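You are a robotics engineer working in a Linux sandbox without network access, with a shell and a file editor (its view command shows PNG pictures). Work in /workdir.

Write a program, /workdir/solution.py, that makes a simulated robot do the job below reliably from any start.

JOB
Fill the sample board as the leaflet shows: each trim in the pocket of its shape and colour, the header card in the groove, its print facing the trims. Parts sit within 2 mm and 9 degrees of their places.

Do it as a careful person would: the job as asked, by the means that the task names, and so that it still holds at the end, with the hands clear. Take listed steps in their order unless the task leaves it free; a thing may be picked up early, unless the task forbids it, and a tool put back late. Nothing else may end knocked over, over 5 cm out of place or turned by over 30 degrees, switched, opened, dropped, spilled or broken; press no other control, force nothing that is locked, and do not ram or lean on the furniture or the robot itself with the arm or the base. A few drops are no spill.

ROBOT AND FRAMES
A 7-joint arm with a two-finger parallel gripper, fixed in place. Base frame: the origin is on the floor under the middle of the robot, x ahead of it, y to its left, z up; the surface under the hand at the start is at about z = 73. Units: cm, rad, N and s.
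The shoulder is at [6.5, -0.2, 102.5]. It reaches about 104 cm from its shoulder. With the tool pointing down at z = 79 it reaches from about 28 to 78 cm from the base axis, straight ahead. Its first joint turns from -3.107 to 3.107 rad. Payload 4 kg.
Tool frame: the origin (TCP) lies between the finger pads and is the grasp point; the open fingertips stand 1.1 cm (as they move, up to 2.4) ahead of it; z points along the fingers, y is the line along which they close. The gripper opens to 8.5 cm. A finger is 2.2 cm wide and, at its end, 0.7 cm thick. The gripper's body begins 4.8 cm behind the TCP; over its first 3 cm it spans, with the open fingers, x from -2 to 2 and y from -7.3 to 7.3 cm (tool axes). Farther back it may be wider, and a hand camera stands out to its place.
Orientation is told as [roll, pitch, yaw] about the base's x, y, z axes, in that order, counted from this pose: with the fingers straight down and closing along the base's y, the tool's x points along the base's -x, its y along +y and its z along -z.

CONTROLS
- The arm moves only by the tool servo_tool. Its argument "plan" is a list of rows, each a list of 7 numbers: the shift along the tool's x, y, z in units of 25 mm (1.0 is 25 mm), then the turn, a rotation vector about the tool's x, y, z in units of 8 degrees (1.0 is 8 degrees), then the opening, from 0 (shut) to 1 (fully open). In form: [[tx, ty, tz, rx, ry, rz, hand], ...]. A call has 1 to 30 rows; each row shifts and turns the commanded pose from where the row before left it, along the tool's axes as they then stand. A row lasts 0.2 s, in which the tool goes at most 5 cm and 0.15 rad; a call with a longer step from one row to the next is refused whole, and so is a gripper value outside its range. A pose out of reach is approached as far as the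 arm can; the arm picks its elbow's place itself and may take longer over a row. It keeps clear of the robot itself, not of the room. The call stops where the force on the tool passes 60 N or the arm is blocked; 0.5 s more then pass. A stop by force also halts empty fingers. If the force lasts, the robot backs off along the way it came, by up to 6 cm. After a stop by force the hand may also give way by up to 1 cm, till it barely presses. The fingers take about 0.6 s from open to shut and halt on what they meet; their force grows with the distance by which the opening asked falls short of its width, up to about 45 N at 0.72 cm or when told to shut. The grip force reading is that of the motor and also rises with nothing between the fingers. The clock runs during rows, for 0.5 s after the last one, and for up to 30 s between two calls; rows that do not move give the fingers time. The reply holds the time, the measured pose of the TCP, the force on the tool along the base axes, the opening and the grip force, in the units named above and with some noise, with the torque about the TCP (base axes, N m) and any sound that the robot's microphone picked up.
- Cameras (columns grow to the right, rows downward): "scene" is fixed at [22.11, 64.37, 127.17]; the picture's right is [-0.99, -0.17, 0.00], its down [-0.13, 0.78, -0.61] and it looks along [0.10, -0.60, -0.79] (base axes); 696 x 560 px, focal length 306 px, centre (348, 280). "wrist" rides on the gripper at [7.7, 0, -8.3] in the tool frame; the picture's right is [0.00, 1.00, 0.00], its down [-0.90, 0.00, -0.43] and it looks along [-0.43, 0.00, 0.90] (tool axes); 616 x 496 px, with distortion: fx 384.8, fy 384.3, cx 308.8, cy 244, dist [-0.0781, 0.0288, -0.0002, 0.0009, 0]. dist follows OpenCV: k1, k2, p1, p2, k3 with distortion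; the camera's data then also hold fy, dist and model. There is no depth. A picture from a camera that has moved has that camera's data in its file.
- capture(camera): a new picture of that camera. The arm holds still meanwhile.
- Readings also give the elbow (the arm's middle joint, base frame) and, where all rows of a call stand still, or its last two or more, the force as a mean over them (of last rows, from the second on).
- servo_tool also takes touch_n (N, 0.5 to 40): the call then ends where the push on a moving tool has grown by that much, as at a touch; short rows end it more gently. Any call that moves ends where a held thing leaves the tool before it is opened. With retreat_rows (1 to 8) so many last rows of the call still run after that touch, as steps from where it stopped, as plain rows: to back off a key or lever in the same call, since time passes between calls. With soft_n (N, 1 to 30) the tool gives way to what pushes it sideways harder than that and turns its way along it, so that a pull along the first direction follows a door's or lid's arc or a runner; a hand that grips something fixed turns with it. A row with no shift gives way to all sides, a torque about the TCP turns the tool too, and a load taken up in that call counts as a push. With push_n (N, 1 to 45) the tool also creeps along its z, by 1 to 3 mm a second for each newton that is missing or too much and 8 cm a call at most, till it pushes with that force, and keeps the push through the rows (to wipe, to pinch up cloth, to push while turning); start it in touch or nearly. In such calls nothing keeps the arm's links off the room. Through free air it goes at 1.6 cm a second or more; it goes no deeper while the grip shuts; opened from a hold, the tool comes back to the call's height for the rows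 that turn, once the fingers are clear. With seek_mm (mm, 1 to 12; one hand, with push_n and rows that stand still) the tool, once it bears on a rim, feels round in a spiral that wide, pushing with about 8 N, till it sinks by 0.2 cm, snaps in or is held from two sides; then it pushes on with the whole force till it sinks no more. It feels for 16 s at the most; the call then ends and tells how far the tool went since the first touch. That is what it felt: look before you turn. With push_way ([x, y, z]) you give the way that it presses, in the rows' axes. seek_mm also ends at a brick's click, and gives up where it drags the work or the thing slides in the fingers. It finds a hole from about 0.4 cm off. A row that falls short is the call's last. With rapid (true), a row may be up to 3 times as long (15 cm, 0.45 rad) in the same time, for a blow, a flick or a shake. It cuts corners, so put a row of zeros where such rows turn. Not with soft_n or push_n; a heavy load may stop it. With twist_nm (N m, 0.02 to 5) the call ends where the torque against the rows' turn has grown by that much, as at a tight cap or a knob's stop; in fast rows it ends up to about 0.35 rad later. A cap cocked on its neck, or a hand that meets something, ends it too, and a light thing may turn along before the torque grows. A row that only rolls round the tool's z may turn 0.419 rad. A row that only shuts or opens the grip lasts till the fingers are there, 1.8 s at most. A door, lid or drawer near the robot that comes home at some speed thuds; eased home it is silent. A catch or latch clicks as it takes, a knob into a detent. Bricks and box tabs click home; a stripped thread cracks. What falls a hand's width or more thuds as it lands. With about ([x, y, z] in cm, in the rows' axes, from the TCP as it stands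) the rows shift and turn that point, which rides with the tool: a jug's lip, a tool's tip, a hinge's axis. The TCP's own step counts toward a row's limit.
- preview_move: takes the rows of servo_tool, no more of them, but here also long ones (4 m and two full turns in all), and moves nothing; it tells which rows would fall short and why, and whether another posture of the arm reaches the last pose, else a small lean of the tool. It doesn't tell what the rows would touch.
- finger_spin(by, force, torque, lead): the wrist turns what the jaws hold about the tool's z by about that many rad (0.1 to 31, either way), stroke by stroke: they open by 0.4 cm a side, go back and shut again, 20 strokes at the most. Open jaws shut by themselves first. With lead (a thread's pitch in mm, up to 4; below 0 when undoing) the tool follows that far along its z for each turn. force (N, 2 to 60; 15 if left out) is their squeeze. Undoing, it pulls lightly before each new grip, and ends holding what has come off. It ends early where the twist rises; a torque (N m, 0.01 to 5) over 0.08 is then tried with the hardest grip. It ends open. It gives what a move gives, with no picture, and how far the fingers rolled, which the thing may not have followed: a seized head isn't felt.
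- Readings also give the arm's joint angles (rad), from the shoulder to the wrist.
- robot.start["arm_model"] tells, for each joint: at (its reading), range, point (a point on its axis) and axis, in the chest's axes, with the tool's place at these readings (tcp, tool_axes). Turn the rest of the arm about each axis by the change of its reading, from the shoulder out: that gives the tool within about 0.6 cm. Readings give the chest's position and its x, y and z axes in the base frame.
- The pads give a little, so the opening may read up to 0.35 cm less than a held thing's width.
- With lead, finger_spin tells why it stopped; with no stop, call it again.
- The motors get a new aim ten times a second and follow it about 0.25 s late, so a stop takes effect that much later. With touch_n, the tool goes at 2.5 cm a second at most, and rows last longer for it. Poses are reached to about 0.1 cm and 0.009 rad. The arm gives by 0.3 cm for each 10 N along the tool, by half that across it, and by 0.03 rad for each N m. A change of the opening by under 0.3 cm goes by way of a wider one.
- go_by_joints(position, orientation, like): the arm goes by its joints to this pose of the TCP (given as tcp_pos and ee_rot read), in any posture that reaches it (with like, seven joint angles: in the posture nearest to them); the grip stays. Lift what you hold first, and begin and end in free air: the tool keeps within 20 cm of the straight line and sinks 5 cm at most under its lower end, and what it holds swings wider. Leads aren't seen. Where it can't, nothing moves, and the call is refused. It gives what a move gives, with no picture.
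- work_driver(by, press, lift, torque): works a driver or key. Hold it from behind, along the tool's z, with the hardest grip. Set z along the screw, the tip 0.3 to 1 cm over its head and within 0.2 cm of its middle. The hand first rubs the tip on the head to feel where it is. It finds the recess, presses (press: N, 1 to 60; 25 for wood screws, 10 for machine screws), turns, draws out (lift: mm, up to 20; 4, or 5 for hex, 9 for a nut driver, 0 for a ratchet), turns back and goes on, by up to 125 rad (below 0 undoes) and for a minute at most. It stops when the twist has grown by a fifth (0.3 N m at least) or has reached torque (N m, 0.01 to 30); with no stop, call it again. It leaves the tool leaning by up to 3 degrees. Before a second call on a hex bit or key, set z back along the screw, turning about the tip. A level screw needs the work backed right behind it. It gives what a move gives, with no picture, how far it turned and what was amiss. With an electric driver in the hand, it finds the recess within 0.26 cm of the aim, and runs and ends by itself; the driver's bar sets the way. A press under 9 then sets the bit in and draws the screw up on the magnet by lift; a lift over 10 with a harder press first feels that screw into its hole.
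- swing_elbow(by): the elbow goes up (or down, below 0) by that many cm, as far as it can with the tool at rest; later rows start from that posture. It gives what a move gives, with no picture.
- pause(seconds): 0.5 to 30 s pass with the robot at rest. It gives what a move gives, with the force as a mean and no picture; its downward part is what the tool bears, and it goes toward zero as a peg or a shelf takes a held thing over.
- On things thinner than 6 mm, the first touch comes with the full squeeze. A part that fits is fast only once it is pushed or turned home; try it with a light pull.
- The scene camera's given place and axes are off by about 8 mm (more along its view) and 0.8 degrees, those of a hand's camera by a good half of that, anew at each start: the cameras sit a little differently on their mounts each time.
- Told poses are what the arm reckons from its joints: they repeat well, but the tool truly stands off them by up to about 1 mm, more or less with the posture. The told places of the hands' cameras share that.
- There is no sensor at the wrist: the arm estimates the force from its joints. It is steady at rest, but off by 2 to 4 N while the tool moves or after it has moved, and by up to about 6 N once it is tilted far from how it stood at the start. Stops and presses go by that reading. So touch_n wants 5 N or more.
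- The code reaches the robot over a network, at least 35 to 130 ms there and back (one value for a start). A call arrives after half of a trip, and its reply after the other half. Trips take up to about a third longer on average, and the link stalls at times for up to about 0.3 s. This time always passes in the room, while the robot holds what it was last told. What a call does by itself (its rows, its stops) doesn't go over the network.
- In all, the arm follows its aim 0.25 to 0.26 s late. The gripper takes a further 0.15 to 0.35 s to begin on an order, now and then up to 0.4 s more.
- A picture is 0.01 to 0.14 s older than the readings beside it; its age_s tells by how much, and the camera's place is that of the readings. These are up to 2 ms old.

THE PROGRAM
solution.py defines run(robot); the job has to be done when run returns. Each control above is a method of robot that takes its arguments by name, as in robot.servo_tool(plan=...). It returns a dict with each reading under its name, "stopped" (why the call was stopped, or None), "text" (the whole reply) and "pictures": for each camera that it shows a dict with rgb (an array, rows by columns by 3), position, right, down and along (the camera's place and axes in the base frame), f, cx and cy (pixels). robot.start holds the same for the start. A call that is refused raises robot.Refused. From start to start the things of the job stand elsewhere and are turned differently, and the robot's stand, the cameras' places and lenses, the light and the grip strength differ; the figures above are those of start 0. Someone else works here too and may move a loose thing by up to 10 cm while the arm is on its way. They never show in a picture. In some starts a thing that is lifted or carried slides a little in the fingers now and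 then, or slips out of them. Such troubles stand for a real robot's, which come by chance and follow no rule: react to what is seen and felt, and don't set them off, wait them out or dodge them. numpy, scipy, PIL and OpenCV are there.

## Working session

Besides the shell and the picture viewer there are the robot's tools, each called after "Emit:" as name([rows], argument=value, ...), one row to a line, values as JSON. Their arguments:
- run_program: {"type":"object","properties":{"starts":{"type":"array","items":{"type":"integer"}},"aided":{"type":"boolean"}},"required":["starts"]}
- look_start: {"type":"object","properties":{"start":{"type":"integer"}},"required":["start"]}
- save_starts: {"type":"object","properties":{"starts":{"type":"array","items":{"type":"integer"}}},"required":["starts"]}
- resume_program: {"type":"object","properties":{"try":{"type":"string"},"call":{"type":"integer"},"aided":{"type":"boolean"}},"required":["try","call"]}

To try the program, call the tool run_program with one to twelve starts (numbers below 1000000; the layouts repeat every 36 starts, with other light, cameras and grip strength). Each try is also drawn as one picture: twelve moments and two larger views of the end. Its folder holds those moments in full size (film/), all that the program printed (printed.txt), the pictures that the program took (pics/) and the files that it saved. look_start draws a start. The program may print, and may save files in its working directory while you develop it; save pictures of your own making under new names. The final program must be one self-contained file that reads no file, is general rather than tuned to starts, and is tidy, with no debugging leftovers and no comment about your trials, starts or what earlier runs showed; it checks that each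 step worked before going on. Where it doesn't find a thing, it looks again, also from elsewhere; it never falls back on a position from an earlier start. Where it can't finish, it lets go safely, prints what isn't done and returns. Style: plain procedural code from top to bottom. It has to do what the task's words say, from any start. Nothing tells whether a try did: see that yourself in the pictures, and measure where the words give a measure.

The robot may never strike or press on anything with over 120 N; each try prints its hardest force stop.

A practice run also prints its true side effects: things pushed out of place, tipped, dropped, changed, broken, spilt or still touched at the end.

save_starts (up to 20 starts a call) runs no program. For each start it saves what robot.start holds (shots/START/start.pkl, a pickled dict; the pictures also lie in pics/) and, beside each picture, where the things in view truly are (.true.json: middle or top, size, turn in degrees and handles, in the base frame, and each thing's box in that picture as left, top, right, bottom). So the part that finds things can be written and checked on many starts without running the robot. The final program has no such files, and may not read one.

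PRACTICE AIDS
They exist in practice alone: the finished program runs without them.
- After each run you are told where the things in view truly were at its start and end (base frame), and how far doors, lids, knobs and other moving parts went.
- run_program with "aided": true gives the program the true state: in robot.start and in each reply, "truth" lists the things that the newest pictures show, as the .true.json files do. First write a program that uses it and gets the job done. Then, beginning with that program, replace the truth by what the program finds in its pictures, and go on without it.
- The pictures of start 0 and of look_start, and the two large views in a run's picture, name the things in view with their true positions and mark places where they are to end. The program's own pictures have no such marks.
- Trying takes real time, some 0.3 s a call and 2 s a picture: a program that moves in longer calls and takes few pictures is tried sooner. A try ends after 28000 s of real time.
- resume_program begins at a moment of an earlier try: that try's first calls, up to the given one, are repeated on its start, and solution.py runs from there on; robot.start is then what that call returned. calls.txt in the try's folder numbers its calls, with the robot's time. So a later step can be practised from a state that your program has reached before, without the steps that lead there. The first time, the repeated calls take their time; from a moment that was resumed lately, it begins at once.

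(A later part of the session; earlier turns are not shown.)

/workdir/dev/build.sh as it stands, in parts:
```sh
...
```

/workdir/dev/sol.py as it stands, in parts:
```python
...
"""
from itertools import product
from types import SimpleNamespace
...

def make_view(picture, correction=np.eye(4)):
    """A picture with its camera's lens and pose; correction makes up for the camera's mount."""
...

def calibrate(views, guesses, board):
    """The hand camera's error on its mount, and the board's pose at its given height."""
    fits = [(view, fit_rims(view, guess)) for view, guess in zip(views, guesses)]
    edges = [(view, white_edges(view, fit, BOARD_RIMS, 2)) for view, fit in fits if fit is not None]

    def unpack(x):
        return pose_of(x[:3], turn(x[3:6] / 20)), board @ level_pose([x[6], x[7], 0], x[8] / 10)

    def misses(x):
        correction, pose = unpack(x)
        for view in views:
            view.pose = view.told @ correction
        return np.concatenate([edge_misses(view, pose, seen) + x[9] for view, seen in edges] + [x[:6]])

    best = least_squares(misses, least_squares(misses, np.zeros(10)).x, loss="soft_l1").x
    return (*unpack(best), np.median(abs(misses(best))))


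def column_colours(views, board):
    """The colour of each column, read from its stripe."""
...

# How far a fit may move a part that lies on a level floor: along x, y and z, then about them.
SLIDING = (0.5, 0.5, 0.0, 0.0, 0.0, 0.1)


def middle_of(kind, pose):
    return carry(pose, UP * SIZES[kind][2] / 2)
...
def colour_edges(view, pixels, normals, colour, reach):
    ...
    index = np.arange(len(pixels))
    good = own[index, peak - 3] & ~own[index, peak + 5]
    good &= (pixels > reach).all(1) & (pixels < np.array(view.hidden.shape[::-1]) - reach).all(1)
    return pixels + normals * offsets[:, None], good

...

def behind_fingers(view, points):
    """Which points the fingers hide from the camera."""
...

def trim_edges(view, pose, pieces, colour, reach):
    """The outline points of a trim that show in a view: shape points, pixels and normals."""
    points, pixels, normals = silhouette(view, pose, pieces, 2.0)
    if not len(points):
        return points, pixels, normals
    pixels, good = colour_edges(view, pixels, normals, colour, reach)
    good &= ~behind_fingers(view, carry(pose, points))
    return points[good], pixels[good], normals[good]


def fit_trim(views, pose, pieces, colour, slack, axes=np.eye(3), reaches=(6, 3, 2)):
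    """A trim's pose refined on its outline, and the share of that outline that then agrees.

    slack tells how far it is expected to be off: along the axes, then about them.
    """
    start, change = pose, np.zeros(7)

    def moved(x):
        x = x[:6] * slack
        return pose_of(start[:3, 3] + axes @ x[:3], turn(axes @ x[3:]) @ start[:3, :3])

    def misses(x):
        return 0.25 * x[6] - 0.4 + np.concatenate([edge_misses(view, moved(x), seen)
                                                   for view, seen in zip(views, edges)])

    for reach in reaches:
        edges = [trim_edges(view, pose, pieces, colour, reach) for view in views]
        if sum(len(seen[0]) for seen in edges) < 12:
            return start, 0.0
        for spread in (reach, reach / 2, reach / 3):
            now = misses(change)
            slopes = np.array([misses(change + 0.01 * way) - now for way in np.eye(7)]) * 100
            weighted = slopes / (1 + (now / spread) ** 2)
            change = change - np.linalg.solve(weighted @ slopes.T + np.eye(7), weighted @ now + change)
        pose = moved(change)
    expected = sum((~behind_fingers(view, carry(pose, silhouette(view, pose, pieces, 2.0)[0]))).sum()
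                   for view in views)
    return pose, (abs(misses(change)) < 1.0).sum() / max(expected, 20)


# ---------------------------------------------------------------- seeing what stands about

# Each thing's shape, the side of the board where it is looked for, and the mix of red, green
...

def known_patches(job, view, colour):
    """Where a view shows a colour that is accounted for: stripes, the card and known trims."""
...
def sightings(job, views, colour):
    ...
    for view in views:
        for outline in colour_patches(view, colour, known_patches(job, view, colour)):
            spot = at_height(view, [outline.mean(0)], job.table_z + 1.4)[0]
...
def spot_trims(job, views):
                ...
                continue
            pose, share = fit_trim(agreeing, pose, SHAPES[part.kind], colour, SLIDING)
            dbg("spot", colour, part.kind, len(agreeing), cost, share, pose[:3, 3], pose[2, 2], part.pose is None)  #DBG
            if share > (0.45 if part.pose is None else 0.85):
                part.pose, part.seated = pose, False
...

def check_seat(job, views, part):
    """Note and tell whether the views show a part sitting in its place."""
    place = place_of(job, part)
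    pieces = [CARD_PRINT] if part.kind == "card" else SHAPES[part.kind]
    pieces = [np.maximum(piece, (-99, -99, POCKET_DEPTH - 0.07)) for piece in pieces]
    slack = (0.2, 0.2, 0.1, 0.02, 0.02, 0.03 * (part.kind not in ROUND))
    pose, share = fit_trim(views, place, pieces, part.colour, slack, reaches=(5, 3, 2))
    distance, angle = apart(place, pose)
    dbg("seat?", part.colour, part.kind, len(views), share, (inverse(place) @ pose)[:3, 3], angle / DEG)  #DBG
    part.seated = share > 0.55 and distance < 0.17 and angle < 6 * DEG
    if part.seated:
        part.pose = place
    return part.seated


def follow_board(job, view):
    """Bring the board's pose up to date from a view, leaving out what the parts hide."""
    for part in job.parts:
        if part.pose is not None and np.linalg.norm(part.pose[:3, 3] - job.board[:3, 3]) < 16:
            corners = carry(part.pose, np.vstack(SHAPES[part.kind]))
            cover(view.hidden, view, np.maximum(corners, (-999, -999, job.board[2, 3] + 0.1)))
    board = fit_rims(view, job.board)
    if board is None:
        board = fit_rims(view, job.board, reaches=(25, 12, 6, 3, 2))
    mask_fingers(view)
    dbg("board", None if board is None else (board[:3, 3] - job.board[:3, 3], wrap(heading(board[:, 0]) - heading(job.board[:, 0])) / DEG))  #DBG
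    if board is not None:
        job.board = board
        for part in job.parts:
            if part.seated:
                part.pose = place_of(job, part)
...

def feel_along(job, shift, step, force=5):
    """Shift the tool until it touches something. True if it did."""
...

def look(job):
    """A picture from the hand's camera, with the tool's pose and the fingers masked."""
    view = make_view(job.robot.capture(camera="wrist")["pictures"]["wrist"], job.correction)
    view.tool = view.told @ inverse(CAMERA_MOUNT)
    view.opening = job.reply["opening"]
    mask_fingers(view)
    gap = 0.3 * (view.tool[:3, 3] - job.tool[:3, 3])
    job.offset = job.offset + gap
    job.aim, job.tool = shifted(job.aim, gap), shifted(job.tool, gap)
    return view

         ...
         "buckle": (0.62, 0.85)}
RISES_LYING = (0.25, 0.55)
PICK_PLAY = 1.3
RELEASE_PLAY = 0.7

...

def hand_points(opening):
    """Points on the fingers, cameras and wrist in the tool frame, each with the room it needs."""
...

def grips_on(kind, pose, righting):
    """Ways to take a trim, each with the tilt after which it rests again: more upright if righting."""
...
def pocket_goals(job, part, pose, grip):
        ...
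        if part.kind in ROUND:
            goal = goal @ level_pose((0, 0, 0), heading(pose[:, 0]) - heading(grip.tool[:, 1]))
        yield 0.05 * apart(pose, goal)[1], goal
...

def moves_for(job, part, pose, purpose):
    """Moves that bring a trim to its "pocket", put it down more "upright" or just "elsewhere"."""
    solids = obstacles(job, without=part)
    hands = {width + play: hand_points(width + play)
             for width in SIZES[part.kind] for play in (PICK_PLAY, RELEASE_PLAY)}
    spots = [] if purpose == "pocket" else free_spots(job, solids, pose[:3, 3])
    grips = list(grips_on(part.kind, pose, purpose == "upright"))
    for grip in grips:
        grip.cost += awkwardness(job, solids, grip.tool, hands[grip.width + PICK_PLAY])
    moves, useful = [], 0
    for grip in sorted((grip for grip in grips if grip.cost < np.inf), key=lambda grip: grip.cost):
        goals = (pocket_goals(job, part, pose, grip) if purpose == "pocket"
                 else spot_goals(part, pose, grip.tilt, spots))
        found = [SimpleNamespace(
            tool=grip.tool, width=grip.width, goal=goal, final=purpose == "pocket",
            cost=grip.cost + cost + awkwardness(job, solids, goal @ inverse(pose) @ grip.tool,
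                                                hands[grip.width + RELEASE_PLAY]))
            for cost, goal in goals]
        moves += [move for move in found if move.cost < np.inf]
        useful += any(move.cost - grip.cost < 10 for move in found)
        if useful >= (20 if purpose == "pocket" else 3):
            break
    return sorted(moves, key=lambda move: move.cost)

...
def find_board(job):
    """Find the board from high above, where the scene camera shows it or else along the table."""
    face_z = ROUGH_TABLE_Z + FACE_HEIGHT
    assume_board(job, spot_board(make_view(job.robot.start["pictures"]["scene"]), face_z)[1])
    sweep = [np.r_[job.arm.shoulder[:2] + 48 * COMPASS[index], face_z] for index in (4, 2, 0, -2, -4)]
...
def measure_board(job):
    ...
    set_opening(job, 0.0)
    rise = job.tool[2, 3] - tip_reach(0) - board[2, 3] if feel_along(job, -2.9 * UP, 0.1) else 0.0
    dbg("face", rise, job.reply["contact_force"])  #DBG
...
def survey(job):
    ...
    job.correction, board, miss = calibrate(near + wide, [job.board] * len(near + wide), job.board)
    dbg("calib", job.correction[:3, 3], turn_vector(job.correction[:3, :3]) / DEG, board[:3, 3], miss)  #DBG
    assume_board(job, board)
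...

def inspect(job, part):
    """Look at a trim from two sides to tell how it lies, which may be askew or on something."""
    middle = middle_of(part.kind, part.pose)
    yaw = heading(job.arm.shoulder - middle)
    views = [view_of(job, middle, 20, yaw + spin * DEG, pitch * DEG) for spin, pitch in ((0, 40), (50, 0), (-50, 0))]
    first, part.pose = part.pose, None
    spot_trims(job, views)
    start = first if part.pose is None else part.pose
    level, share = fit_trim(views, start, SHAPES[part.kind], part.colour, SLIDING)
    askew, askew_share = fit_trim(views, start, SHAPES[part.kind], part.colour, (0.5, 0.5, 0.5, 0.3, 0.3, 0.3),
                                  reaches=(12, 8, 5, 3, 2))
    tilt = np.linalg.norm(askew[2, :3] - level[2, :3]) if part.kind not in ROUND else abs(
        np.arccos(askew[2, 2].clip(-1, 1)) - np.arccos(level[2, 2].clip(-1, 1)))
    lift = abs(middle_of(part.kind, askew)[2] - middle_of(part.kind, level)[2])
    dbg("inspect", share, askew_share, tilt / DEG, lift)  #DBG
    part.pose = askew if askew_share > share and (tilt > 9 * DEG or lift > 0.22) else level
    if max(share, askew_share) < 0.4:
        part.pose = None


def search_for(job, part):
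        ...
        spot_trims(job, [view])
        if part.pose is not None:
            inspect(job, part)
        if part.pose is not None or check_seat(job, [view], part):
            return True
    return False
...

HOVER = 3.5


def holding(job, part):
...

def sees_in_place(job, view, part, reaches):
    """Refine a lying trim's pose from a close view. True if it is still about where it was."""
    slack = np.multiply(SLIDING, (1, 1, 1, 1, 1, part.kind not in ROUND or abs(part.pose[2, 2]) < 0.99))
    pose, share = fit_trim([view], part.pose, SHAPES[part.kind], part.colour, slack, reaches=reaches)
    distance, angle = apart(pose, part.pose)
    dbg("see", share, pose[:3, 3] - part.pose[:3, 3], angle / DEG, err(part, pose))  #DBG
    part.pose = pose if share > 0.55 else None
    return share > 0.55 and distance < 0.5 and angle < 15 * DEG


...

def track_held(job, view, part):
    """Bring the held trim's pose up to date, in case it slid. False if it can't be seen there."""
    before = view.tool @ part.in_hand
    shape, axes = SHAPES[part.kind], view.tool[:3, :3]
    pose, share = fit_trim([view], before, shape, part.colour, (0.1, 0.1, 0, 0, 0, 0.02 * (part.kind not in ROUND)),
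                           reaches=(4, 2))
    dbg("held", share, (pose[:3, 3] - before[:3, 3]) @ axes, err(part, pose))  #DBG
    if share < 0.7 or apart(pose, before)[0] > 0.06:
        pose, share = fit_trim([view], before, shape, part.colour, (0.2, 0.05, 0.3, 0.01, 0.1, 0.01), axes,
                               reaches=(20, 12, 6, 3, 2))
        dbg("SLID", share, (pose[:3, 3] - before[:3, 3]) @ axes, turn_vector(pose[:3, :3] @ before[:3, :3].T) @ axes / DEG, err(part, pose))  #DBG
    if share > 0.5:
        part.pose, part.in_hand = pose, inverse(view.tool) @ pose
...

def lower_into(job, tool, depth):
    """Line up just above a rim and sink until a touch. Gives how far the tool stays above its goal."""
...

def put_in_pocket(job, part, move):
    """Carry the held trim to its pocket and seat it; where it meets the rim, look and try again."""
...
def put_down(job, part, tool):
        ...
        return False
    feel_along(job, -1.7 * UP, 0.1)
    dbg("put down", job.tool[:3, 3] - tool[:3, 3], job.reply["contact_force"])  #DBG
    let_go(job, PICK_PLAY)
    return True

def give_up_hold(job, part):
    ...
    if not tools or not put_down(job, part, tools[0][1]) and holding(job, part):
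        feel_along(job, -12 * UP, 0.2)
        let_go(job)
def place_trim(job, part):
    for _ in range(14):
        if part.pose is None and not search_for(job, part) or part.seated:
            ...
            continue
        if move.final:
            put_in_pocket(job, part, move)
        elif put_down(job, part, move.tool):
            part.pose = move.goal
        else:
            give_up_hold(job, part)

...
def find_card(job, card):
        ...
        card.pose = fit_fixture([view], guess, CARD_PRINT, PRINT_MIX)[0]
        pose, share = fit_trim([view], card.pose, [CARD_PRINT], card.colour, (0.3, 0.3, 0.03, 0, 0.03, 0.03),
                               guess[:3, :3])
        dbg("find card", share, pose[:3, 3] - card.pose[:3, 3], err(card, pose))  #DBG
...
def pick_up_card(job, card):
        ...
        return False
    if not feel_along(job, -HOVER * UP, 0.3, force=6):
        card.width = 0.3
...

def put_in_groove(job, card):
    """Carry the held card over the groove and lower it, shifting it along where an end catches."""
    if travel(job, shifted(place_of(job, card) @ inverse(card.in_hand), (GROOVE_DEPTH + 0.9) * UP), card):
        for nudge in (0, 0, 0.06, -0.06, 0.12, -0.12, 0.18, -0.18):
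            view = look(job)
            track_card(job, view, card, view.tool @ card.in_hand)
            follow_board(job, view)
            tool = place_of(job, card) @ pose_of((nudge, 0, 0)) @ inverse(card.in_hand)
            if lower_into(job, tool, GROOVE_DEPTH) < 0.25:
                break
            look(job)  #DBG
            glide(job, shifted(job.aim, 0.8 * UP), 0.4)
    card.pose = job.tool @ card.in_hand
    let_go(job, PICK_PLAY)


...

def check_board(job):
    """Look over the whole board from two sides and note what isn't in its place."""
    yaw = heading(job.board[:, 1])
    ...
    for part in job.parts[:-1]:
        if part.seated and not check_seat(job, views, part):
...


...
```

View /workdir/v/a.png

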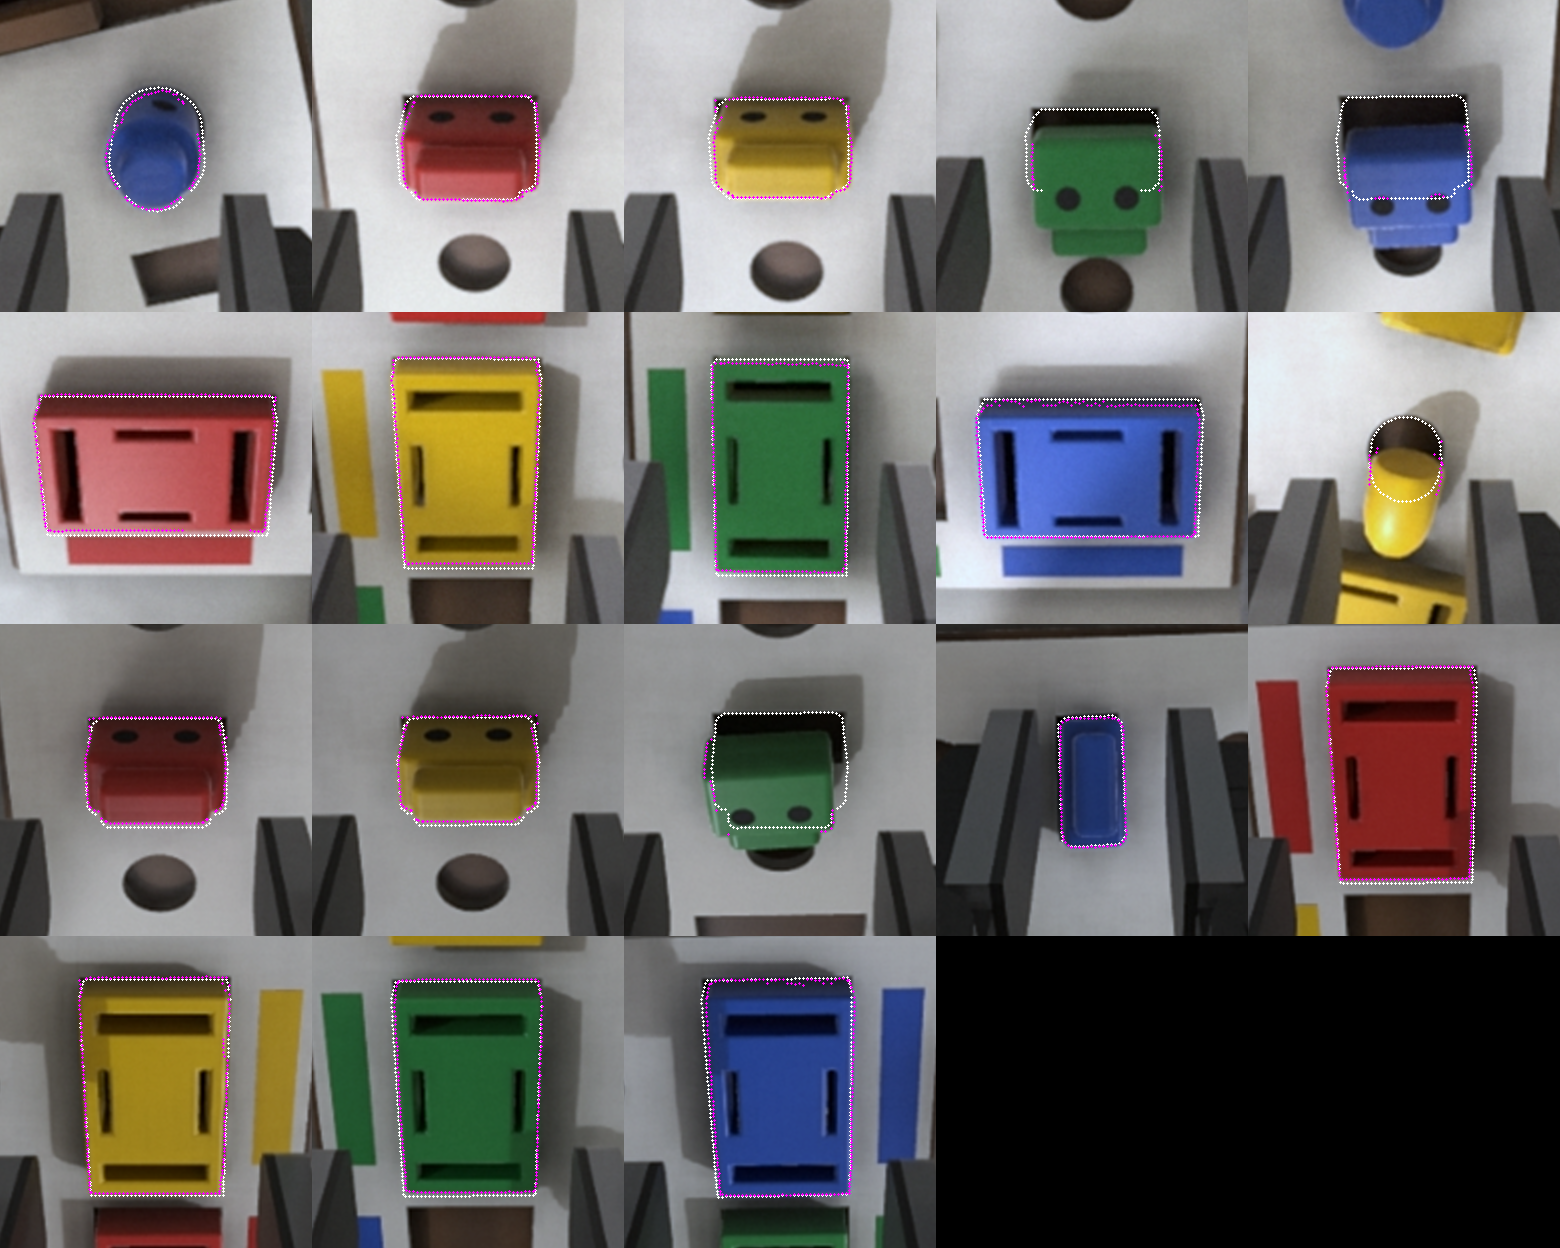

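```bash
cd /workdir && cat > dev/ed.py <<'E'
def sub(f,a,b,n=1):
    import glob
    p=glob.glob(f'/workdir/parts/{f}*')[0];s=open(p).read();assert a in s,(f,a);open(p,'w').write(s.replace(a,b) if n==0 else s.replace(a,b,n))
def fn(f,name,text):
    import glob,re
    p=glob.glob(f'/workdir/parts/{f}*')[0];s=open(p).read();a=s.index(f'def {name}(');m=re.search(r'\n\n\n',s[a:]);b=a+m.end() if m else len(s)
    open(p,'w').write(s[:a]+(text.strip('\n')+('\n\n\n' if m else '\n') if text else '')+s[b:])
E
cd dev; python - <<'E'
from ed import *
fn('10','make_view','''
def told_pose(picture):
    axes = np.array([picture["right"], picture["down"], picture["along"]], float).T
    return pose_of(picture["position"], Rotation.from_matrix(axes).as_matrix())


def make_view(picture, pose):
    """A picture with its camera's lens and pose, and a mask for what is hidden in it."""
    rgb = np.asarray(picture["rgb"]).astype(np.float32)
    return SimpleNamespace(
        rgb=balanced(rgb), pose=pose, hidden=np.zeros(rgb.shape[:2], np.uint8),
        focal=np.array([picture["f"], picture.get("fy", picture["f"])], float),
        centre=np.array([picture["cx"], picture["cy"]], float) - 0.5,
        dist=np.array(picture.get("dist", np.zeros(5)), float))
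''')
fn('10','cover','''
def mask_of(view, shapes):
    """The pixels that convex shapes cover, with a small border."""
    mask = np.zeros_like(view.hidden)
    for corners in shapes:
        outline = cv2.convexHull(np.clip(project(view, corners), -3000, 3000).astype(np.float32))
        cv2.fillConvexPoly(mask, np.round(outline * 16).astype(np.int32), 1, shift=4)
    return cv2.dilate(mask, np.ones((5, 5)))


def hiding(view, shapes):
    return SimpleNamespace(**{**vars(view), "hidden": view.hidden | mask_of(view, shapes)})
''')
fn('20','calibrate','''
def calibrate(views, guesses, board):
    """The camera's pose on the hand and the board's pose at its given height, and the misfit."""
    fits = [(view, fit_rims(view, guess)) for view, guess in zip(views, guesses)]
    edges = [(view, white_edges(view, fit, BOARD_RIMS, 2)) for view, fit in fits if fit is not None]
    first = inverse(views[0].tool) @ views[0].pose

    def unpack(x):
        return first @ pose_of(x[:3], turn(x[3:6] / 20)), board @ level_pose([x[6], x[7], 0], x[8] / 10)

    def misses(x):
        mount, pose = unpack(x)
        for view in views:
            view.pose = view.tool @ mount
        return np.concatenate([edge_misses(view, pose, seen) + x[9] for view, seen in edges] + [x[:6]])

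    best = least_squares(misses, least_squares(misses, np.zeros(10)).x, loss="soft_l1").x
    return (*unpack(best), np.median(abs(misses(best))) if len(edges) > 2 else np.inf)
''')
fn('30','behind_fingers','')
fn('30','trim_edges','''
def trim_edges(view, pose, pieces, colour, reach):
    """A trim's outline as found in a view (shape points, pixels, normals), and how much is in sight."""
    points, pixels, normals = silhouette(view, pose, pieces, 2.0)
    shown = in_sight(view, pixels) & in_sight(view, pixels + 4 * normals)
    good = shown
    if shown.any():
        pixels, good = colour_edges(view, pixels, normals, colour, reach)
        good &= shown & in_sight(view, pixels)
    return (points[good], pixels[good], normals[good]), shown.sum()
''')
fn('30','fit_trim','''
def fit_trim(views, pose, pieces, colour, slack, axes=np.eye(3), reaches=(6, 3, 2)):
    """A trim's pose refined on its outline, and the share of that outline that then agrees.

    slack tells how far it may be off: along the axes, then about them. Gloss washes the colour
    out toward the outline, so an edge may be found somewhat inside it.
    """
    start, change = pose, np.zeros(7)

    def moved(x):
        x = x[:6] * slack
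        return pose_of(start[:3, 3] + axes @ x[:3], turn(axes @ x[3:]) @ start[:3, :3])

    def insets(x):
        return np.concatenate([edge_misses(view, moved(x), seen) for view, seen in zip(views, edges)])

    def misses(x):
        return insets(x) - 0.5 - np.tanh(0.3 * x[6])

    for reach in reaches:
        edges, shown = zip(*(trim_edges(view, pose, pieces, colour, reach + 0.5) for view in views))
        if sum(len(seen[0]) for seen in edges) < 8:
            return start, 0.0
        for spread in (reach, reach / 2, reach / 2.5):
            now = misses(change)
            slopes = np.array([misses(change + 0.01 * way) - now for way in np.eye(7)]) * 100
            weighted = slopes / (1 + (now / spread) ** 2)
            change = change - np.linalg.solve(weighted @ slopes.T + np.eye(7), weighted @ now + change)
            change[6] = np.clip(change[6], -5, 5)
        pose = moved(change)
    return pose, (abs(insets(change) - 0.7) < 1.6).sum() / max(sum(shown), 16)
''')
sub('30','''    good = own[index, peak - 3] & ~own[index, peak + 5]
    good &= (pixels > reach).all(1) & (pixels < np.array(view.hidden.shape[::-1]) - reach).all(1)
    return pixels + normals * offsets[:, None], good''','''    return pixels + normals * offsets[:, None], own[index, peak - 3] & ~own[index, peak + 5]''')
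fn('40','known_patches','''
def corners_of(part):
    return carry(part.pose, np.vstack(SHAPES[part.kind]))


def known_shapes(job, colour, without=None):
    """What is known to show about that colour: its stripe, the trims and the card."""
    alike = [name for name in HUES if abs(HUES[name][0] - HUES[colour][0]) < 20]
    stripes = [carry(job.board, block(*STRIPE[1:], 0, 0) + (x, STRIPE[0], 0))
               for x, name in zip(COLUMN_X, job.columns) if name in alike]
    return stripes + [corners_of(part) for part in job.parts
                      if part.colour in alike and part.pose is not None and part is not without]


def fit_part(job, views, part, pose, slack, lowest=0.0, **options):
    """Fit a part above a level of its own, leaving out where it merges with things of its colour."""
    pieces = [CARD_PRINT] if part.kind == "card" else SHAPES[part.kind]
    views = [hiding(view, known_shapes(job, part.colour, without=part)) for view in views]
    return fit_trim(views, pose, [np.maximum(piece, (-np.inf, -np.inf, lowest)) for piece in pieces],
                    part.colour, slack, **options)
''')
sub('40','known_patches(job, view, colour))','mask_of(view, known_shapes(job, colour)))')
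sub('40','pose, share = fit_trim(agreeing, pose, SHAPES[part.kind], colour, SLIDING)','pose, share = fit_part(job, agreeing, part, pose, sliding(part.kind, pose))')
sub('40','if share > (0.45 if part.pose is None else 0.85):','if share > 0.5 and (part.pose is None or share > 0.9 and cost < -1 and not part.seated):')
sub('30','''
# How far a fit may move a part that lies on a level floor: along x, y and z, then about them.
SLIDING = (0.5, 0.5, 0.0, 0.0, 0.0, 0.1)

''','''

def sliding(kind, pose):
    """The slack for fitting a trim that keeps its height and tilt."""
    return 0.5, 0.5, 0, 0, 0, 0 if kind in ROUND and abs(pose[2, 2]) > 0.99 else 0.1

''')
fn('40','check_seat','''
def check_seat(job, views, part):
    """Note and tell whether the views show a part in its place; on the rim it would seem shifted."""
    place = place_of(job, part)
    verdicts = []
    for view in views:
        pose, share = fit_part(job, [view], part, place, sliding(part.kind, place), lowest=POCKET_DEPTH - 0.07)
        distance, angle = apart(place, pose)
        dbg("seat?", part.colour, part.kind, share, (inverse(place) @ pose)[:2, 3], angle / DEG)  #DBG
        verdicts.append(share > 0.55 and distance < 0.17 and angle < 7 * DEG)
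    part.seated = np.mean(verdicts) > 0.5
    if part.seated:
        part.pose = place
    return part.seated
''')
fn('40','follow_board','''
def follow_board(job, view):
    """Bring the board's pose up to date from a view, leaving out what the parts hide."""
    view = hiding(view, [np.maximum(corners_of(part), (-np.inf, -np.inf, job.board[2, 3] + 0.2))
                         for part in job.parts if part.pose is not None])
    board = fit_rims(view, job.board)
    if board is None:
        board = fit_rims(view, job.board, reaches=(25, 12, 6, 3, 2))
    dbg("board", None if board is None else (board[:3, 3] - job.board[:3, 3], wrap(heading(board[:, 0]) - heading(job.board[:, 0])) / DEG))  #DBG
    if board is not None:
        job.board = board
        for part in job.parts:
            if part.seated:
                part.pose = place_of(job, part)
''')
fn('50','send','''
def send(job, poses, pressing=False, **options):
    """Move through the poses, one row each. True if nothing stopped the arm.

    Rows count from the commanded pose, which isn't told; job.aim follows it from the readings.
    """
    for first in range(0, len(poses), 30):
        rows = []
        for pose in poses[first:first + 30]:
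            step = inverse(job.aim) @ pose
            rows.append(np.r_[step[:3, 3] / 2.5, turn_vector(step[:3, :3]) / (8 * DEG),
                              min(job.opening / FULL_OPENING, 1.0)].tolist())
            job.aim = pose
        job.reply = job.robot.servo_tool(plan=rows, **options)
        job.tool = tool_pose(job.reply)
        distance, angle = apart(job.aim, job.tool)
        if job.reply["stopped"] or distance > 1.5 or angle > 0.06:
            dbg("STOP", str(job.reply["stopped"])[:60], distance, angle, job.reply["contact_force"], job.reply["opening"], job.reply["joint angles"])  #DBG
            touched = "touch_n" in options and angle < 0.02
            job.aim = pose_of(job.tool[:3, 3], job.aim[:3, :3]) if touched else job.tool
            return False
    if not pressing:
        error = inverse(job.aim) @ job.tool
        job.aim = job.aim @ pose_of(error[:3, 3] * (0.4 if distance < 0.15 else 0.9),
                                    turn(0.15 * turn_vector(error[:3, :3])))
    return True
''')
fn('50','feel_along','''
def feel_down(job, depth, step=0.1, force=5):
    """Lower the tool until it touches something. True if it did."""
    return not send(job, line(job.aim, shifted(job.aim, -depth * UP), step), touch_n=force)
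''')
fn('50','look','''
def look(job):
    """A picture from the hand's camera, with the tool's pose and the fingers masked."""
    view = make_view(job.robot.capture(camera="wrist")["pictures"]["wrist"], job.tool @ job.mount)
    view.tool = job.tool
    sections = finger_sections(job.reply["opening"])
    return hiding(view, [
        carry(job.tool, [(sign * x, side * y, z) for z, x, *ys in pair for y in ys for sign in (-1, 1)])
        for side in (-1, 1) for pair in zip(sections, sections[1:])])
''')
fn('50','mask_fingers','')
sub('70','make_view(job.robot.start["pictures"]["scene"]), face_z)','make_view(scene, told_pose(scene)), face_z)')
sub('70','    face_z = ROUGH_TABLE_Z + FACE_HEIGHT\n','    face_z, scene = ROUGH_TABLE_Z + FACE_HEIGHT, job.robot.start["pictures"]["scene"]\n')
sub('70','job.correction[:3, 3], turn_vector(job.correction[:3, :3]) / DEG','job.mount[:3, 3]')
sub('70','job.correction','job.mount',0)
sub('70','feel_along(job, -2.9 * UP, 0.1)','feel_down(job, 2.9)')
fn('70','inspect','''
def inspect(job, part):
    """Look at a trim from three sides to tell how it lies, which may be askew or on something."""
    middle = middle_of(part.kind, part.pose)
    yaw = heading(job.arm.shoulder - middle)
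    views = [view_of(job, middle, 20, yaw + spin * DEG, pitch * DEG)
             for spin, pitch in ((55, 0), (0, 45), (-55, 0))]
    if check_seat(job, views, part):
        return
    first, part.pose = part.pose, None
    spot_trims(job, views)
    start = first if part.pose is None else part.pose
    level, share = fit_part(job, views, part, start, sliding(part.kind, start))
    askew, askew_share = fit_part(job, views, part, start, (0.5, 0.5, 0.5, 0.3, 0.3, 0.3),
                                  reaches=(12, 8, 5, 3, 2))
    dbg("inspect", share, askew_share, level[2, :3], askew[2, :3], err(part, level), err(part, askew))  #DBG
    part.pose = askew if askew_share > share + 0.12 else level
    if max(share, askew_share) < 0.45:
        part.pose = None
''')
sub('70','''        if part.pose is not None or check_seat(job, [view], part):
            return True''','''        if part.pose is not None:
            return True''')
sub('90','''    tool = make_view(start["pictures"]["wrist"]).told @ inverse(CAMERA_MOUNT)
    offset = tool[:3, 3] - start["tcp_pos"]
    tool = shifted(tool_pose(start), offset)
''','''    tool = tool_pose(start)
''')
sub('90','''offset=offset,
                          opening=FULL_OPENING, correction=np.eye(4), parts=parts)''','''parts=parts,
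                          opening=FULL_OPENING, mount=inverse(tool) @ told_pose(start["pictures"]["wrist"]))''')
fn('90','check_board','''
def check_board(job):
    """Look over the whole board, and closely at any trim that doesn't seem to be in its place."""
    doubtful = [part for part in job.parts[:-1] if part.seated]
    for spin in (70 * DEG, -70 * DEG):
        view = view_of(job, job.board[:3, 3], 28, heading(job.board[:, 1]) + spin, 0.0)
        follow_board(job, view)
        doubtful = [part for part in doubtful if not check_seat(job, [view], part)]
    for part in doubtful:
        inspect(job, part)
''')
fn('80','sees_in_place','''
def sees_in_place(job, view, part, reaches):
    """Refine a lying trim's pose from a close view. True if it is still about where it was."""
    pose, share = fit_part(job, [view], part, part.pose, sliding(part.kind, part.pose), reaches=reaches)
    distance, angle = apart(pose, part.pose)
    dbg("see", share, pose[:2, 3] - part.pose[:2, 3], angle / DEG, err(part, pose))  #DBG
    part.pose = pose if share > 0.5 else None
    return share > 0.5 and distance < 0.5 and angle < 15 * DEG
''')
fn('80','pick_up','''
def between_pads(job, part):
    """A part's pose in the tool frame once the pads have centred it and turned it square to them."""
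    pose = inverse(job.tool) @ part.pose
    middle = middle_of(part.kind, pose) * (1, 0, 1)
    axis = pose[:3, 2 if part.kind in ROUND else abs(pose[1, :3]).argmax()]
    square = unit(axis * ((1, 0, 1) if part.kind in ROUND else (0, 1, 0)))
    rotation = turn(unit(np.cross(axis, square)) * np.arccos(min(axis @ square, 1))) @ pose[:3, :3]
    return pose_of(middle - rotation[:, 2] * SIZES[part.kind][2] / 2, rotation)


def pick_up(job, part, move):
    """Take a trim as planned, looking at it on the way down. True if it is in the fingers."""
    grip = inverse(part.pose) @ move.pick
    job.opening = move.opening
    if not travel(job, shifted(move.pick, HOVER * UP)):
        return False
    view = look(job)
    there = sees_in_place(job, view, part, (10, 5, 3, 2))
    known = [other.pose for other in job.parts]
    spot_trims(job, [view])
    if not there or any(other.pose is not pose for other, pose in zip(job.parts, known)):
        return False
    tool = part.pose @ grip
    glide(job, shifted(tool, HOVER * UP))
    if (not feel_down(job, HOVER, 0.4, force=8) and sees_in_place(job, look(job), part, (6, 3, 2))
            and apart(part.pose @ grip, job.tool)[0] < 0.4):
        set_opening(job, 0.0)
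        dbg("closed", job.reply["opening"], job.reply["contact_force"])  #DBG
        if abs(job.reply["opening"] - move.width) < 0.45:
            part.in_hand, part.width = between_pads(job, part), job.reply["opening"]
            return True
        set_opening(job, move.opening)
    glide(job, shifted(tool, HOVER * UP), 2.0)
    return False
''')
fn('80','track_held','''
def track_held(job, view, part):
    """Bring the held trim's pose up to date: it may have slid along the pads or swung between them."""
    before, axes = job.tool @ part.in_hand, turn(UP * lean_and_yaw(job.tool)[1])
    part.pose, best = before, 0.1
    for swing, reaches in ((0, (4, 2)), (0, (20, 10, 5, 2)), (0.2, (20, 10, 5, 2))):
        pose, share = fit_part(job, [view], part, before, (0.3, 0, 0, 0, swing, 0), axes=axes, reaches=reaches)
        if share > best + 0.2:
            dbg("held", swing, reaches[0], share, (pose[:3, 3] - before[:3, 3]) @ axes[:, 0], turn_vector(pose[:3, :3] @ before[:3, :3].T) @ axes[:, 1] / DEG, err(part, pose))  #DBG
            part.pose, best = pose, share
    part.in_hand = inverse(job.tool) @ part.pose
''')
fn('80','lower_into','''
def lower_into(job, tool, depth, spread):
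    """Sink the held part toward the tool's goal. Gives how far the tool stays above that.

    Where the part meets the rim, it is rubbed lightly round an ellipse with the half axes in spread.
    """
    glide(job, shifted(tool, (job.aim[2, 3] - tool[2, 3]) * UP), 0.3)
    if not feel_down(job, max(job.aim[2, 3] - tool[2, 3] - depth - 0.3, 0.1), 0.15, force=7):
        above = shifted(tool, (depth + 0.25) * UP)
        send(job, [above] + line(above, shifted(tool, -0.1 * UP), 0.08), pressing=True, touch_n=5)
    height = job.tool[2, 3] - tool[2, 3]
    dbg("  sunk", job.tool[:3, 3] - tool[:3, 3], job.reply["contact_force"])  #DBG
    if height < SUNK:
        return height
    rows = int(np.linalg.norm(spread[0]) * 250)
    spiral = [shifted(tool, (1 - t) * np.array([np.cos(t * rows / 2.5), np.sin(t * rows / 2.5)]) @ spread
                      + (height - 0.08 - 0.07 * t) * UP) for t in np.linspace(0, 1, rows)]
    send(job, spiral, pressing=True, touch_n=14)
    dbg("  rubbed", job.tool[:3, 3] - tool[:3, 3], job.reply["contact_force"])  #DBG
    glide(job, shifted(tool, (job.tool[2, 3] - tool[2, 3]) * UP))
    send(job, line(job.aim, shifted(tool, (min(height - depth, 0) - 0.1) * UP), 0.08), pressing=True, touch_n=5)
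    dbg("  sunk again", job.tool[:3, 3] - tool[:3, 3], job.reply["contact_force"])  #DBG
    return job.tool[2, 3] - tool[2, 3]
''')
sub('80','HOVER = 3.5\n','HOVER = 3.5\nSUNK = 0.17\n')
fn('80','put_in_pocket','''
def put_in_pocket(job, part, tool):
    """Carry the held trim to its pocket and seat it. True if it went in and was let go."""
    if not travel(job, shifted(tool, (POCKET_DEPTH + 1.2) * UP), part):
        return False
    for radius in (0.12, 0.12, 0.2, 0.12, 0.24, 0.2):
        if not holding(job, part):
            return False
        view = look(job)
        track_held(job, view, part)
        follow_board(job, view)
        height = lower_into(job, seated_tool(job, part), POCKET_DEPTH, radius * np.eye(3)[:2])
        look(job)  #DBG
        dbg("  low", err(part, job.tool @ part.in_hand))  #DBG
        if height < SUNK and holding(job, part):
            let_go(job)
            view = look(job)
            part.pose = place_of(job, part)
            follow_board(job, view)
            if not check_seat(job, [view], part):
                inspect(job, part)
            return True
        part.in_hand = inverse(job.tool) @ shifted(job.tool @ part.in_hand, (POCKET_DEPTH - height) * UP)
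        glide(job, shifted(job.aim, 0.8 * UP), 0.4)
    return False
''')
sub('80','feel_along(job, -1.7 * UP, 0.1)','feel_down(job, 1.7)')
sub('80','feel_along(job, -12 * UP, 0.2)','feel_down(job, 12, 0.2)')
sub('80','feel_along(job, -HOVER * UP, 0.3, force=6)','feel_down(job, HOVER, 0.3, force=7)')
sub('80','''        if move.final:
            put_in_pocket(job, part, move)
        elif put_down(job, part, move.tool):
            part.pose = move.goal
        else:
            give_up_hold(job, part)''','''        if not (put_in_pocket if move.final else put_down)(job, part, move.put):
            give_up_hold(job, part)''')
sub('80','''    let_go(job, PICK_PLAY)
    return True''','''    part.pose = job.tool @ part.in_hand
    let_go(job, PICK_PLAY)
    inspect(job, part)
    return True''')
sub('80','range(14)','range(9)')
fn('80','put_in_groove','''
def put_in_groove(job, card):
    """Carry the held card over the groove and lower it in."""
    if travel(job, shifted(place_of(job, card) @ inverse(card.in_hand), (GROOVE_DEPTH + 1.0) * UP), card):
        for radius in (0.12, 0.2, 0.12, 0.3):
            glide(job, shifted(job.aim, 0.6 * UP), 0.4)
            view = look(job)
            track_card(job, view, card, job.tool @ card.in_hand)
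            follow_board(job, view)
            tool = place_of(job, card) @ inverse(card.in_hand)
            if lower_into(job, tool, GROOVE_DEPTH, (job.board[:3, :2] * (radius, 0.03)).T) < SUNK:
                break
    card.pose = job.tool @ card.in_hand
    let_go(job, PICK_PLAY)
''')
sub('80','''fit_trim([view], card.pose, [CARD_PRINT], card.colour, (0.3, 0.3, 0.03, 0, 0.03, 0.03),
                               guess[:3, :3])''','fit_part(job, [view], card, card.pose, (0.3, 0.3, 0.03, 0, 0.03, 0.03), axes=guess[:3, :3])')
# planner: skewed grips for moves that only bring a trim elsewhere
fn('60','grips_on','''
def grips_on(kind, pose, purpose):
    """Ways to take a trim, each with the tilt after which it rests again.

    A trim that is only to go elsewhere may be taken askew: the closing pads turn it square.
    """
    corners = carry(pose, np.vstack(SHAPES[kind]))
    body = carry(pose, UP * min(0.4 * SIZES[kind][2], 1.0))
    standing = abs(pose[2, 2]) > 0.7
    rises = RISES[kind] if standing else RISES_LYING
    skews = (0, -15, 15, -30, 30) if purpose == "elsewhere" and not (standing and kind in ROUND) else (0,)
    for (yaw, width), pitch, rise in product(closing_ways(kind, pose), PITCHES, rises):
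        ahead, axis, _ = turn(UP * yaw).T
        lean = np.arctan2(pose[:3, 2] @ ahead, pose[2, 2])
        quarters = round(lean / (np.pi / 2))
        tilt = (quarters - (purpose == "upright") * np.sign(quarters)) * np.pi / 2 - lean
        if not -46 * DEG < pitch + tilt < 61 * DEG:
            continue
        tool = hand_pose(body, yaw, pitch)
        tip = body + tool[:3, 0] * 1.1 * np.clip(pitch / (45 * DEG), -1, 1)
        tip[2] = corners[:, 2].min() + rise + 1.1 * abs(np.sin(pitch))
        if abs(tilt) > 45 * DEG:
            next_up = turn(-tilt * axis) @ UP
            needed = (corners @ next_up).min() + 0.3 + 1.1 * abs(np.sin(pitch + tilt))
            tip += ahead * (needed - tip @ next_up) / (ahead @ next_up)
        tool[:3, 3] = tip - tool[:3, 2] * tip_reach(width)
        cost = 2 * abs(pitch) + 2 * max(-pitch, 0) + (pitch + tilt) ** 2 + 1.5 * rises.index(rise)
        for skew in np.array(skews) * DEG:
            opening = (width + 2.2 * abs(np.sin(skew))) / np.cos(skew) + PICK_PLAY
            yield SimpleNamespace(cost=cost + 10 * abs(skew), width=width, opening=round(opening, 2),
                                  pick=level_pose(body, skew) @ shifted(tool, -body),
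                                  hold=inverse(pose) @ tool, tilt=turn(tilt * axis))
''')
sub('60','RISES_LYING = (0.25, 0.55)\n','RISES_LYING = (0.25, 0.55)\nPITCHES = np.r_[-40:20:10, 20:61:5] * DEG\n')
sub('60','heading(pose[:, 0]) - heading(grip.tool[:, 1])','-heading(grip.hold[:, 1])')
fn('60','moves_for','''
def moves_for(job, part, pose, purpose):
    """Moves that bring a trim to its "pocket", put it down more "upright" or just "elsewhere"."""
    solids = obstacles(job, without=part)
    spots = [] if purpose == "pocket" else free_spots(job, solids, pose[:3, 3])
    grips = list(grips_on(part.kind, pose, purpose))
    for grip in grips:
        grip.cost += awkwardness(job, solids, grip.pick, hand_points(grip.opening))
    moves, useful = [], 0
    for grip in sorted((grip for grip in grips if grip.cost < np.inf), key=lambda grip: grip.cost):
        goals = (pocket_goals(job, part, pose, grip) if purpose == "pocket"
                 else spot_goals(part, pose, grip.tilt, spots))
        points = hand_points(grip.width + RELEASE_PLAY)
        found = [SimpleNamespace(pick=grip.pick, put=goal @ grip.hold, goal=goal, final=purpose == "pocket",
                                 width=grip.width, opening=grip.opening,
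                                 cost=grip.cost + cost + awkwardness(job, solids, goal @ grip.hold, points))
                 for cost, goal in goals]
        moves += [move for move in found if move.cost < np.inf]
        useful += any(move.cost - grip.cost < 10 for move in found)
        if useful >= (20 if purpose == "pocket" else 3):
            break
    return sorted(moves, key=lambda move: move.cost)
''')
sub('60','def hand_points','@lru_cache(maxsize=64)\ndef hand_points')
sub('00','from itertools','from functools import lru_cache\nfrom itertools')
E
sh build.sh; cat > ld.py <<'E'
from sol import *
import sol,pickle,time,json,glob,sys
from mont import mont
np.set_printoptions(suppress=True,precision=2,linewidth=200,legacy='1.25')
def bgr(v): return v.rgb.clip(0,255).astype(np.uint8)[:,:,::-1].copy()
def quiet(): sol.dbg=lambda *a:None
class Run:
    def __init__(s,d):
        s.d=glob.glob(f'/workdir/runs/{d}')[0];s.L=pickle.load(open(s.d+'/log.pkl','rb'));s.cap=[None]+[i for i,x in enumerate(s.L) if x[0]=='capture']
        s.pics=sorted(glob.glob(s.d+'/pics/*wrist.png'),key=lambda f:int(f.split('/')[-1].split('_')[0]));s.lines=open(s.d+'/dbg.txt').read().split('\n')
    def __call__(s,p):
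        d=s.L[s.cap[p]][2];job=SimpleNamespace(**pickle.loads(d['job']));pic=dict(d['pictures']['wrist']);pic['rgb']=cv2.imread(s.pics[p])[:,:,::-1]
        if not hasattr(job,'mount'): job.mount=CAMERA_MOUNT@job.correction
        job.robot=SimpleNamespace(capture=lambda camera:{'pictures':{'wrist':pic}})
        v=look(job);v.truth={t['name']:t for t in d.get('truth') or []};v.raw=pic['rgb']
        job.P={q.colour+' '+q.kind:q for q in job.parts}
        return job,v
def crop(v,pose,pieces,colour,k=3,h=65,gain=1.,marks=True,text=''):
    c=project(v,carry(pose,np.vstack(pieces).mean(0))).round()
    M=np.array([[k,0,k*(h-c[0])],[0,k,k*(h-c[1])]],float);im=cv2.warpAffine((bgr(v)*gain).clip(0,255).astype(np.uint8),M,(int(2*h*k),int(2*h*k)),flags=cv2.INTER_CUBIC)
    if marks:
        S=silhouette(v,pose,pieces,2);hid=~in_sight(v,S[1])
        for p,hh in zip(S[1],hid): cv2.circle(im,tuple((M@[*p,1]).round().astype(int)),1,(255,255,0) if hh else (255,255,255),-1)
        for p in trim_edges(v,pose,pieces,colour,3)[0][1]: cv2.circle(im,tuple((M@[*p,1]).round().astype(int)),1,(255,0,255),-1)
    cv2.putText(im,text,(3,14),0,.5,(0,0,255),1)
    return im
E
cat > t_4.py <<'E'
from ld import *
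sol.dbg=lambda *a:print(*[round(x,2) if isinstance(x,float) else x for x in a],end=' | ')
for rn in ('007_start3','007_start7'):
    R=Run(rn);seen=set()
    for i,l in enumerate(R.lines):
        w=l.split()
        if 'PLAN' in l: name=' '.join(w[3:6]) if w[4]!='buckle' else ' '.join(w[3:5])
        if ' closed ' in l and name not in seen and ' see ' in R.lines[i+1]:
            seen.add(name);k=int(w[1][1:]);job,v=R(k-1);p=job.P[name];print(name[:10],end=' ');sees_in_place(job,v,p,(6,3,2))
            if p.pose is None: print();continue
            h=between_pads(job,p);job,v=R(k);p=job.P[name];p.in_hand=h;track_held(job,v,p)
            if ' held ' in R.lines[i+2] and 'STOP' not in R.lines[i+2]: job,v=R(k+1);p=job.P[name];p.in_hand=h;print('B',end=' ');track_held(job,v,p)
            print()
E
python t_4.py
```

```text
red drum l see 0.87 [ 0.03 -0.01] 0.0  | held 0 4 0.56 0.02 0.0  | 
yellow dru see 0.84 [-0.02  0.01] 0.0  | held 0 4 0.93 0.0 0.0  | B held 0 4 0.95 0.0 0.0  | 
blue drum  see 0.91 [ 0.01 -0.03] 0.0  | held 0 4 0.54 0.01 0.0  | B held 0 4 0.52 0.01 0.0  | 
red twin l see 1.0 [0.01 0.03] 0.13  | held 0 4 1.0 -0.0 0.0  | B held 0 4 0.82 0.03 0.0  | 
yellow twi see 0.99 [-0.    0.04] 0.22  | held 0 4 1.0 -0.0 0.0  | B held 0 4 0.95 0.01 0.0  | 
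green twin see 0.61 [0.01 0.1 ] 0.07  | held 0 4 0.74 0.01 0.0  | held 0.2 20 0.96 -0.06 3.44  | 
blue twin  see 0.95 [0. 0.] 0.28  | held 0 4 0.97 -0.01 0.0  | B held 0 4 0.81 0.0 0.0  | 
red bell e see 0.65 [ 0.   -0.04] 0.0  | held 0 4 0.5 -0.04 0.0  | held 0.2 20 0.74 0.26 -10.64  | 
yellow bel see 0.97 [ 0.03 -0.03] 0.0  | held 0 4 0.89 -0.03 0.0  | 
red buckle see 0.99 [-0.01 -0.  ] 0.13  | held 0 4 0.99 -0.01 0.0  | B held 0 4 0.93 0.0 0.0  | 
yellow buc see 0.99 [-0.02  0.01] 0.05  | held 0 4 0.98 0.0 0.0  | B held 0 4 0.72 -0.01 0.0  | 
green buck see 0.77 [ 0.  -0.1] 0.1  | held 0 4 0.56 0.03 0.0  | held 0.2 20 0.91 -0.13 13.23  | B held 0 4 0.84 -0.18 0.0  | 
blue buckl see 0.93 [-0.04 -0.01] 0.25  | held 0 4 0.88 0.0 0.0  | B held 0 4 0.87 0.01 0.0  | 
green drum see 0.61 [-0.01  0.  ] 0.0  | held 0 4 0.87 0.0 0.0  | 
blue bell  see 0.64 [-0.01  0.01] 0.0  | held 0 4 0.5 -0.03 0.0  | 
red drum l see 0.87 [-0.06 -0.06] 0.0  | held 0 4 1.0 -0.03 0.0  | B held 0 4 0.57 0.0 0.0  | 
yellow dru see 0.66 [ 0. -0.] 0.0  | held 0 4 0.8 -0.01 0.0  | 
blue drum  see 0.88 [0.01 0.03] 0.0  | held 0 4 0.64 -0.01 0.0  | 
red twin l see 0.97 [-0.03 -0.02] 0.26  | held 0 4 0.97 0.0 0.0  | B held 0 4 0.86 0.0 0.0  | 
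yellow twi see 0.93 [ 0.   -0.01] 0.06  | held 0 4 0.94 0.0 0.0  | B held 0 4 0.81 0.01 0.0  | 
green twin see 0.81 [-0.02 -0.  ] 0.13  | held 0 4 0.77 -0.02 0.0  | 
blue twin  see 1.0 [-0.    0.05] 0.55  | held 0 4 0.87 -0.04 0.0  | 
red bell e see 0.6 [0.01 0.  ] 0.0  | held 0 4 0.73 -0.01 0.0  | 
yellow bel see 0.84 [0.02 0.  ] 0.0  | held 0 4 0.82 0.0 0.0  | 
red buckle see 0.95 [0.02 0.  ] 0.01  | held 0 4 0.99 0.02 0.0  | B held 0 4 0.96 0.02 0.0  | 
yellow buc see 0.91 [ 0.02 -0.02] 0.05  | held 0 4 0.85 -0.03 0.0  | B held 0 4 0.98 0.01 0.0  | 
green buck see 0.98 [-0.    0.03] 0.08  | held 0 4 0.97 -0.01 0.0  | B held 0 4 0.97 -0.02 0.0  | 
blue buckl see 0.98 [ 0.04 -0.02] 0.01  | held 0 4 0.97 0.0 0.0  | B held 0 4 0.97 0.0 0.0  | 
green drum see 0.62 [ 0.03 -0.04] 0.0  | held 0 4 0.38 0.08 0.0  | 
blue bell  see 0.54 [0.03 0.08] 0.0  | held 0.2 20 0.47 0.36 -32.55  | 
```

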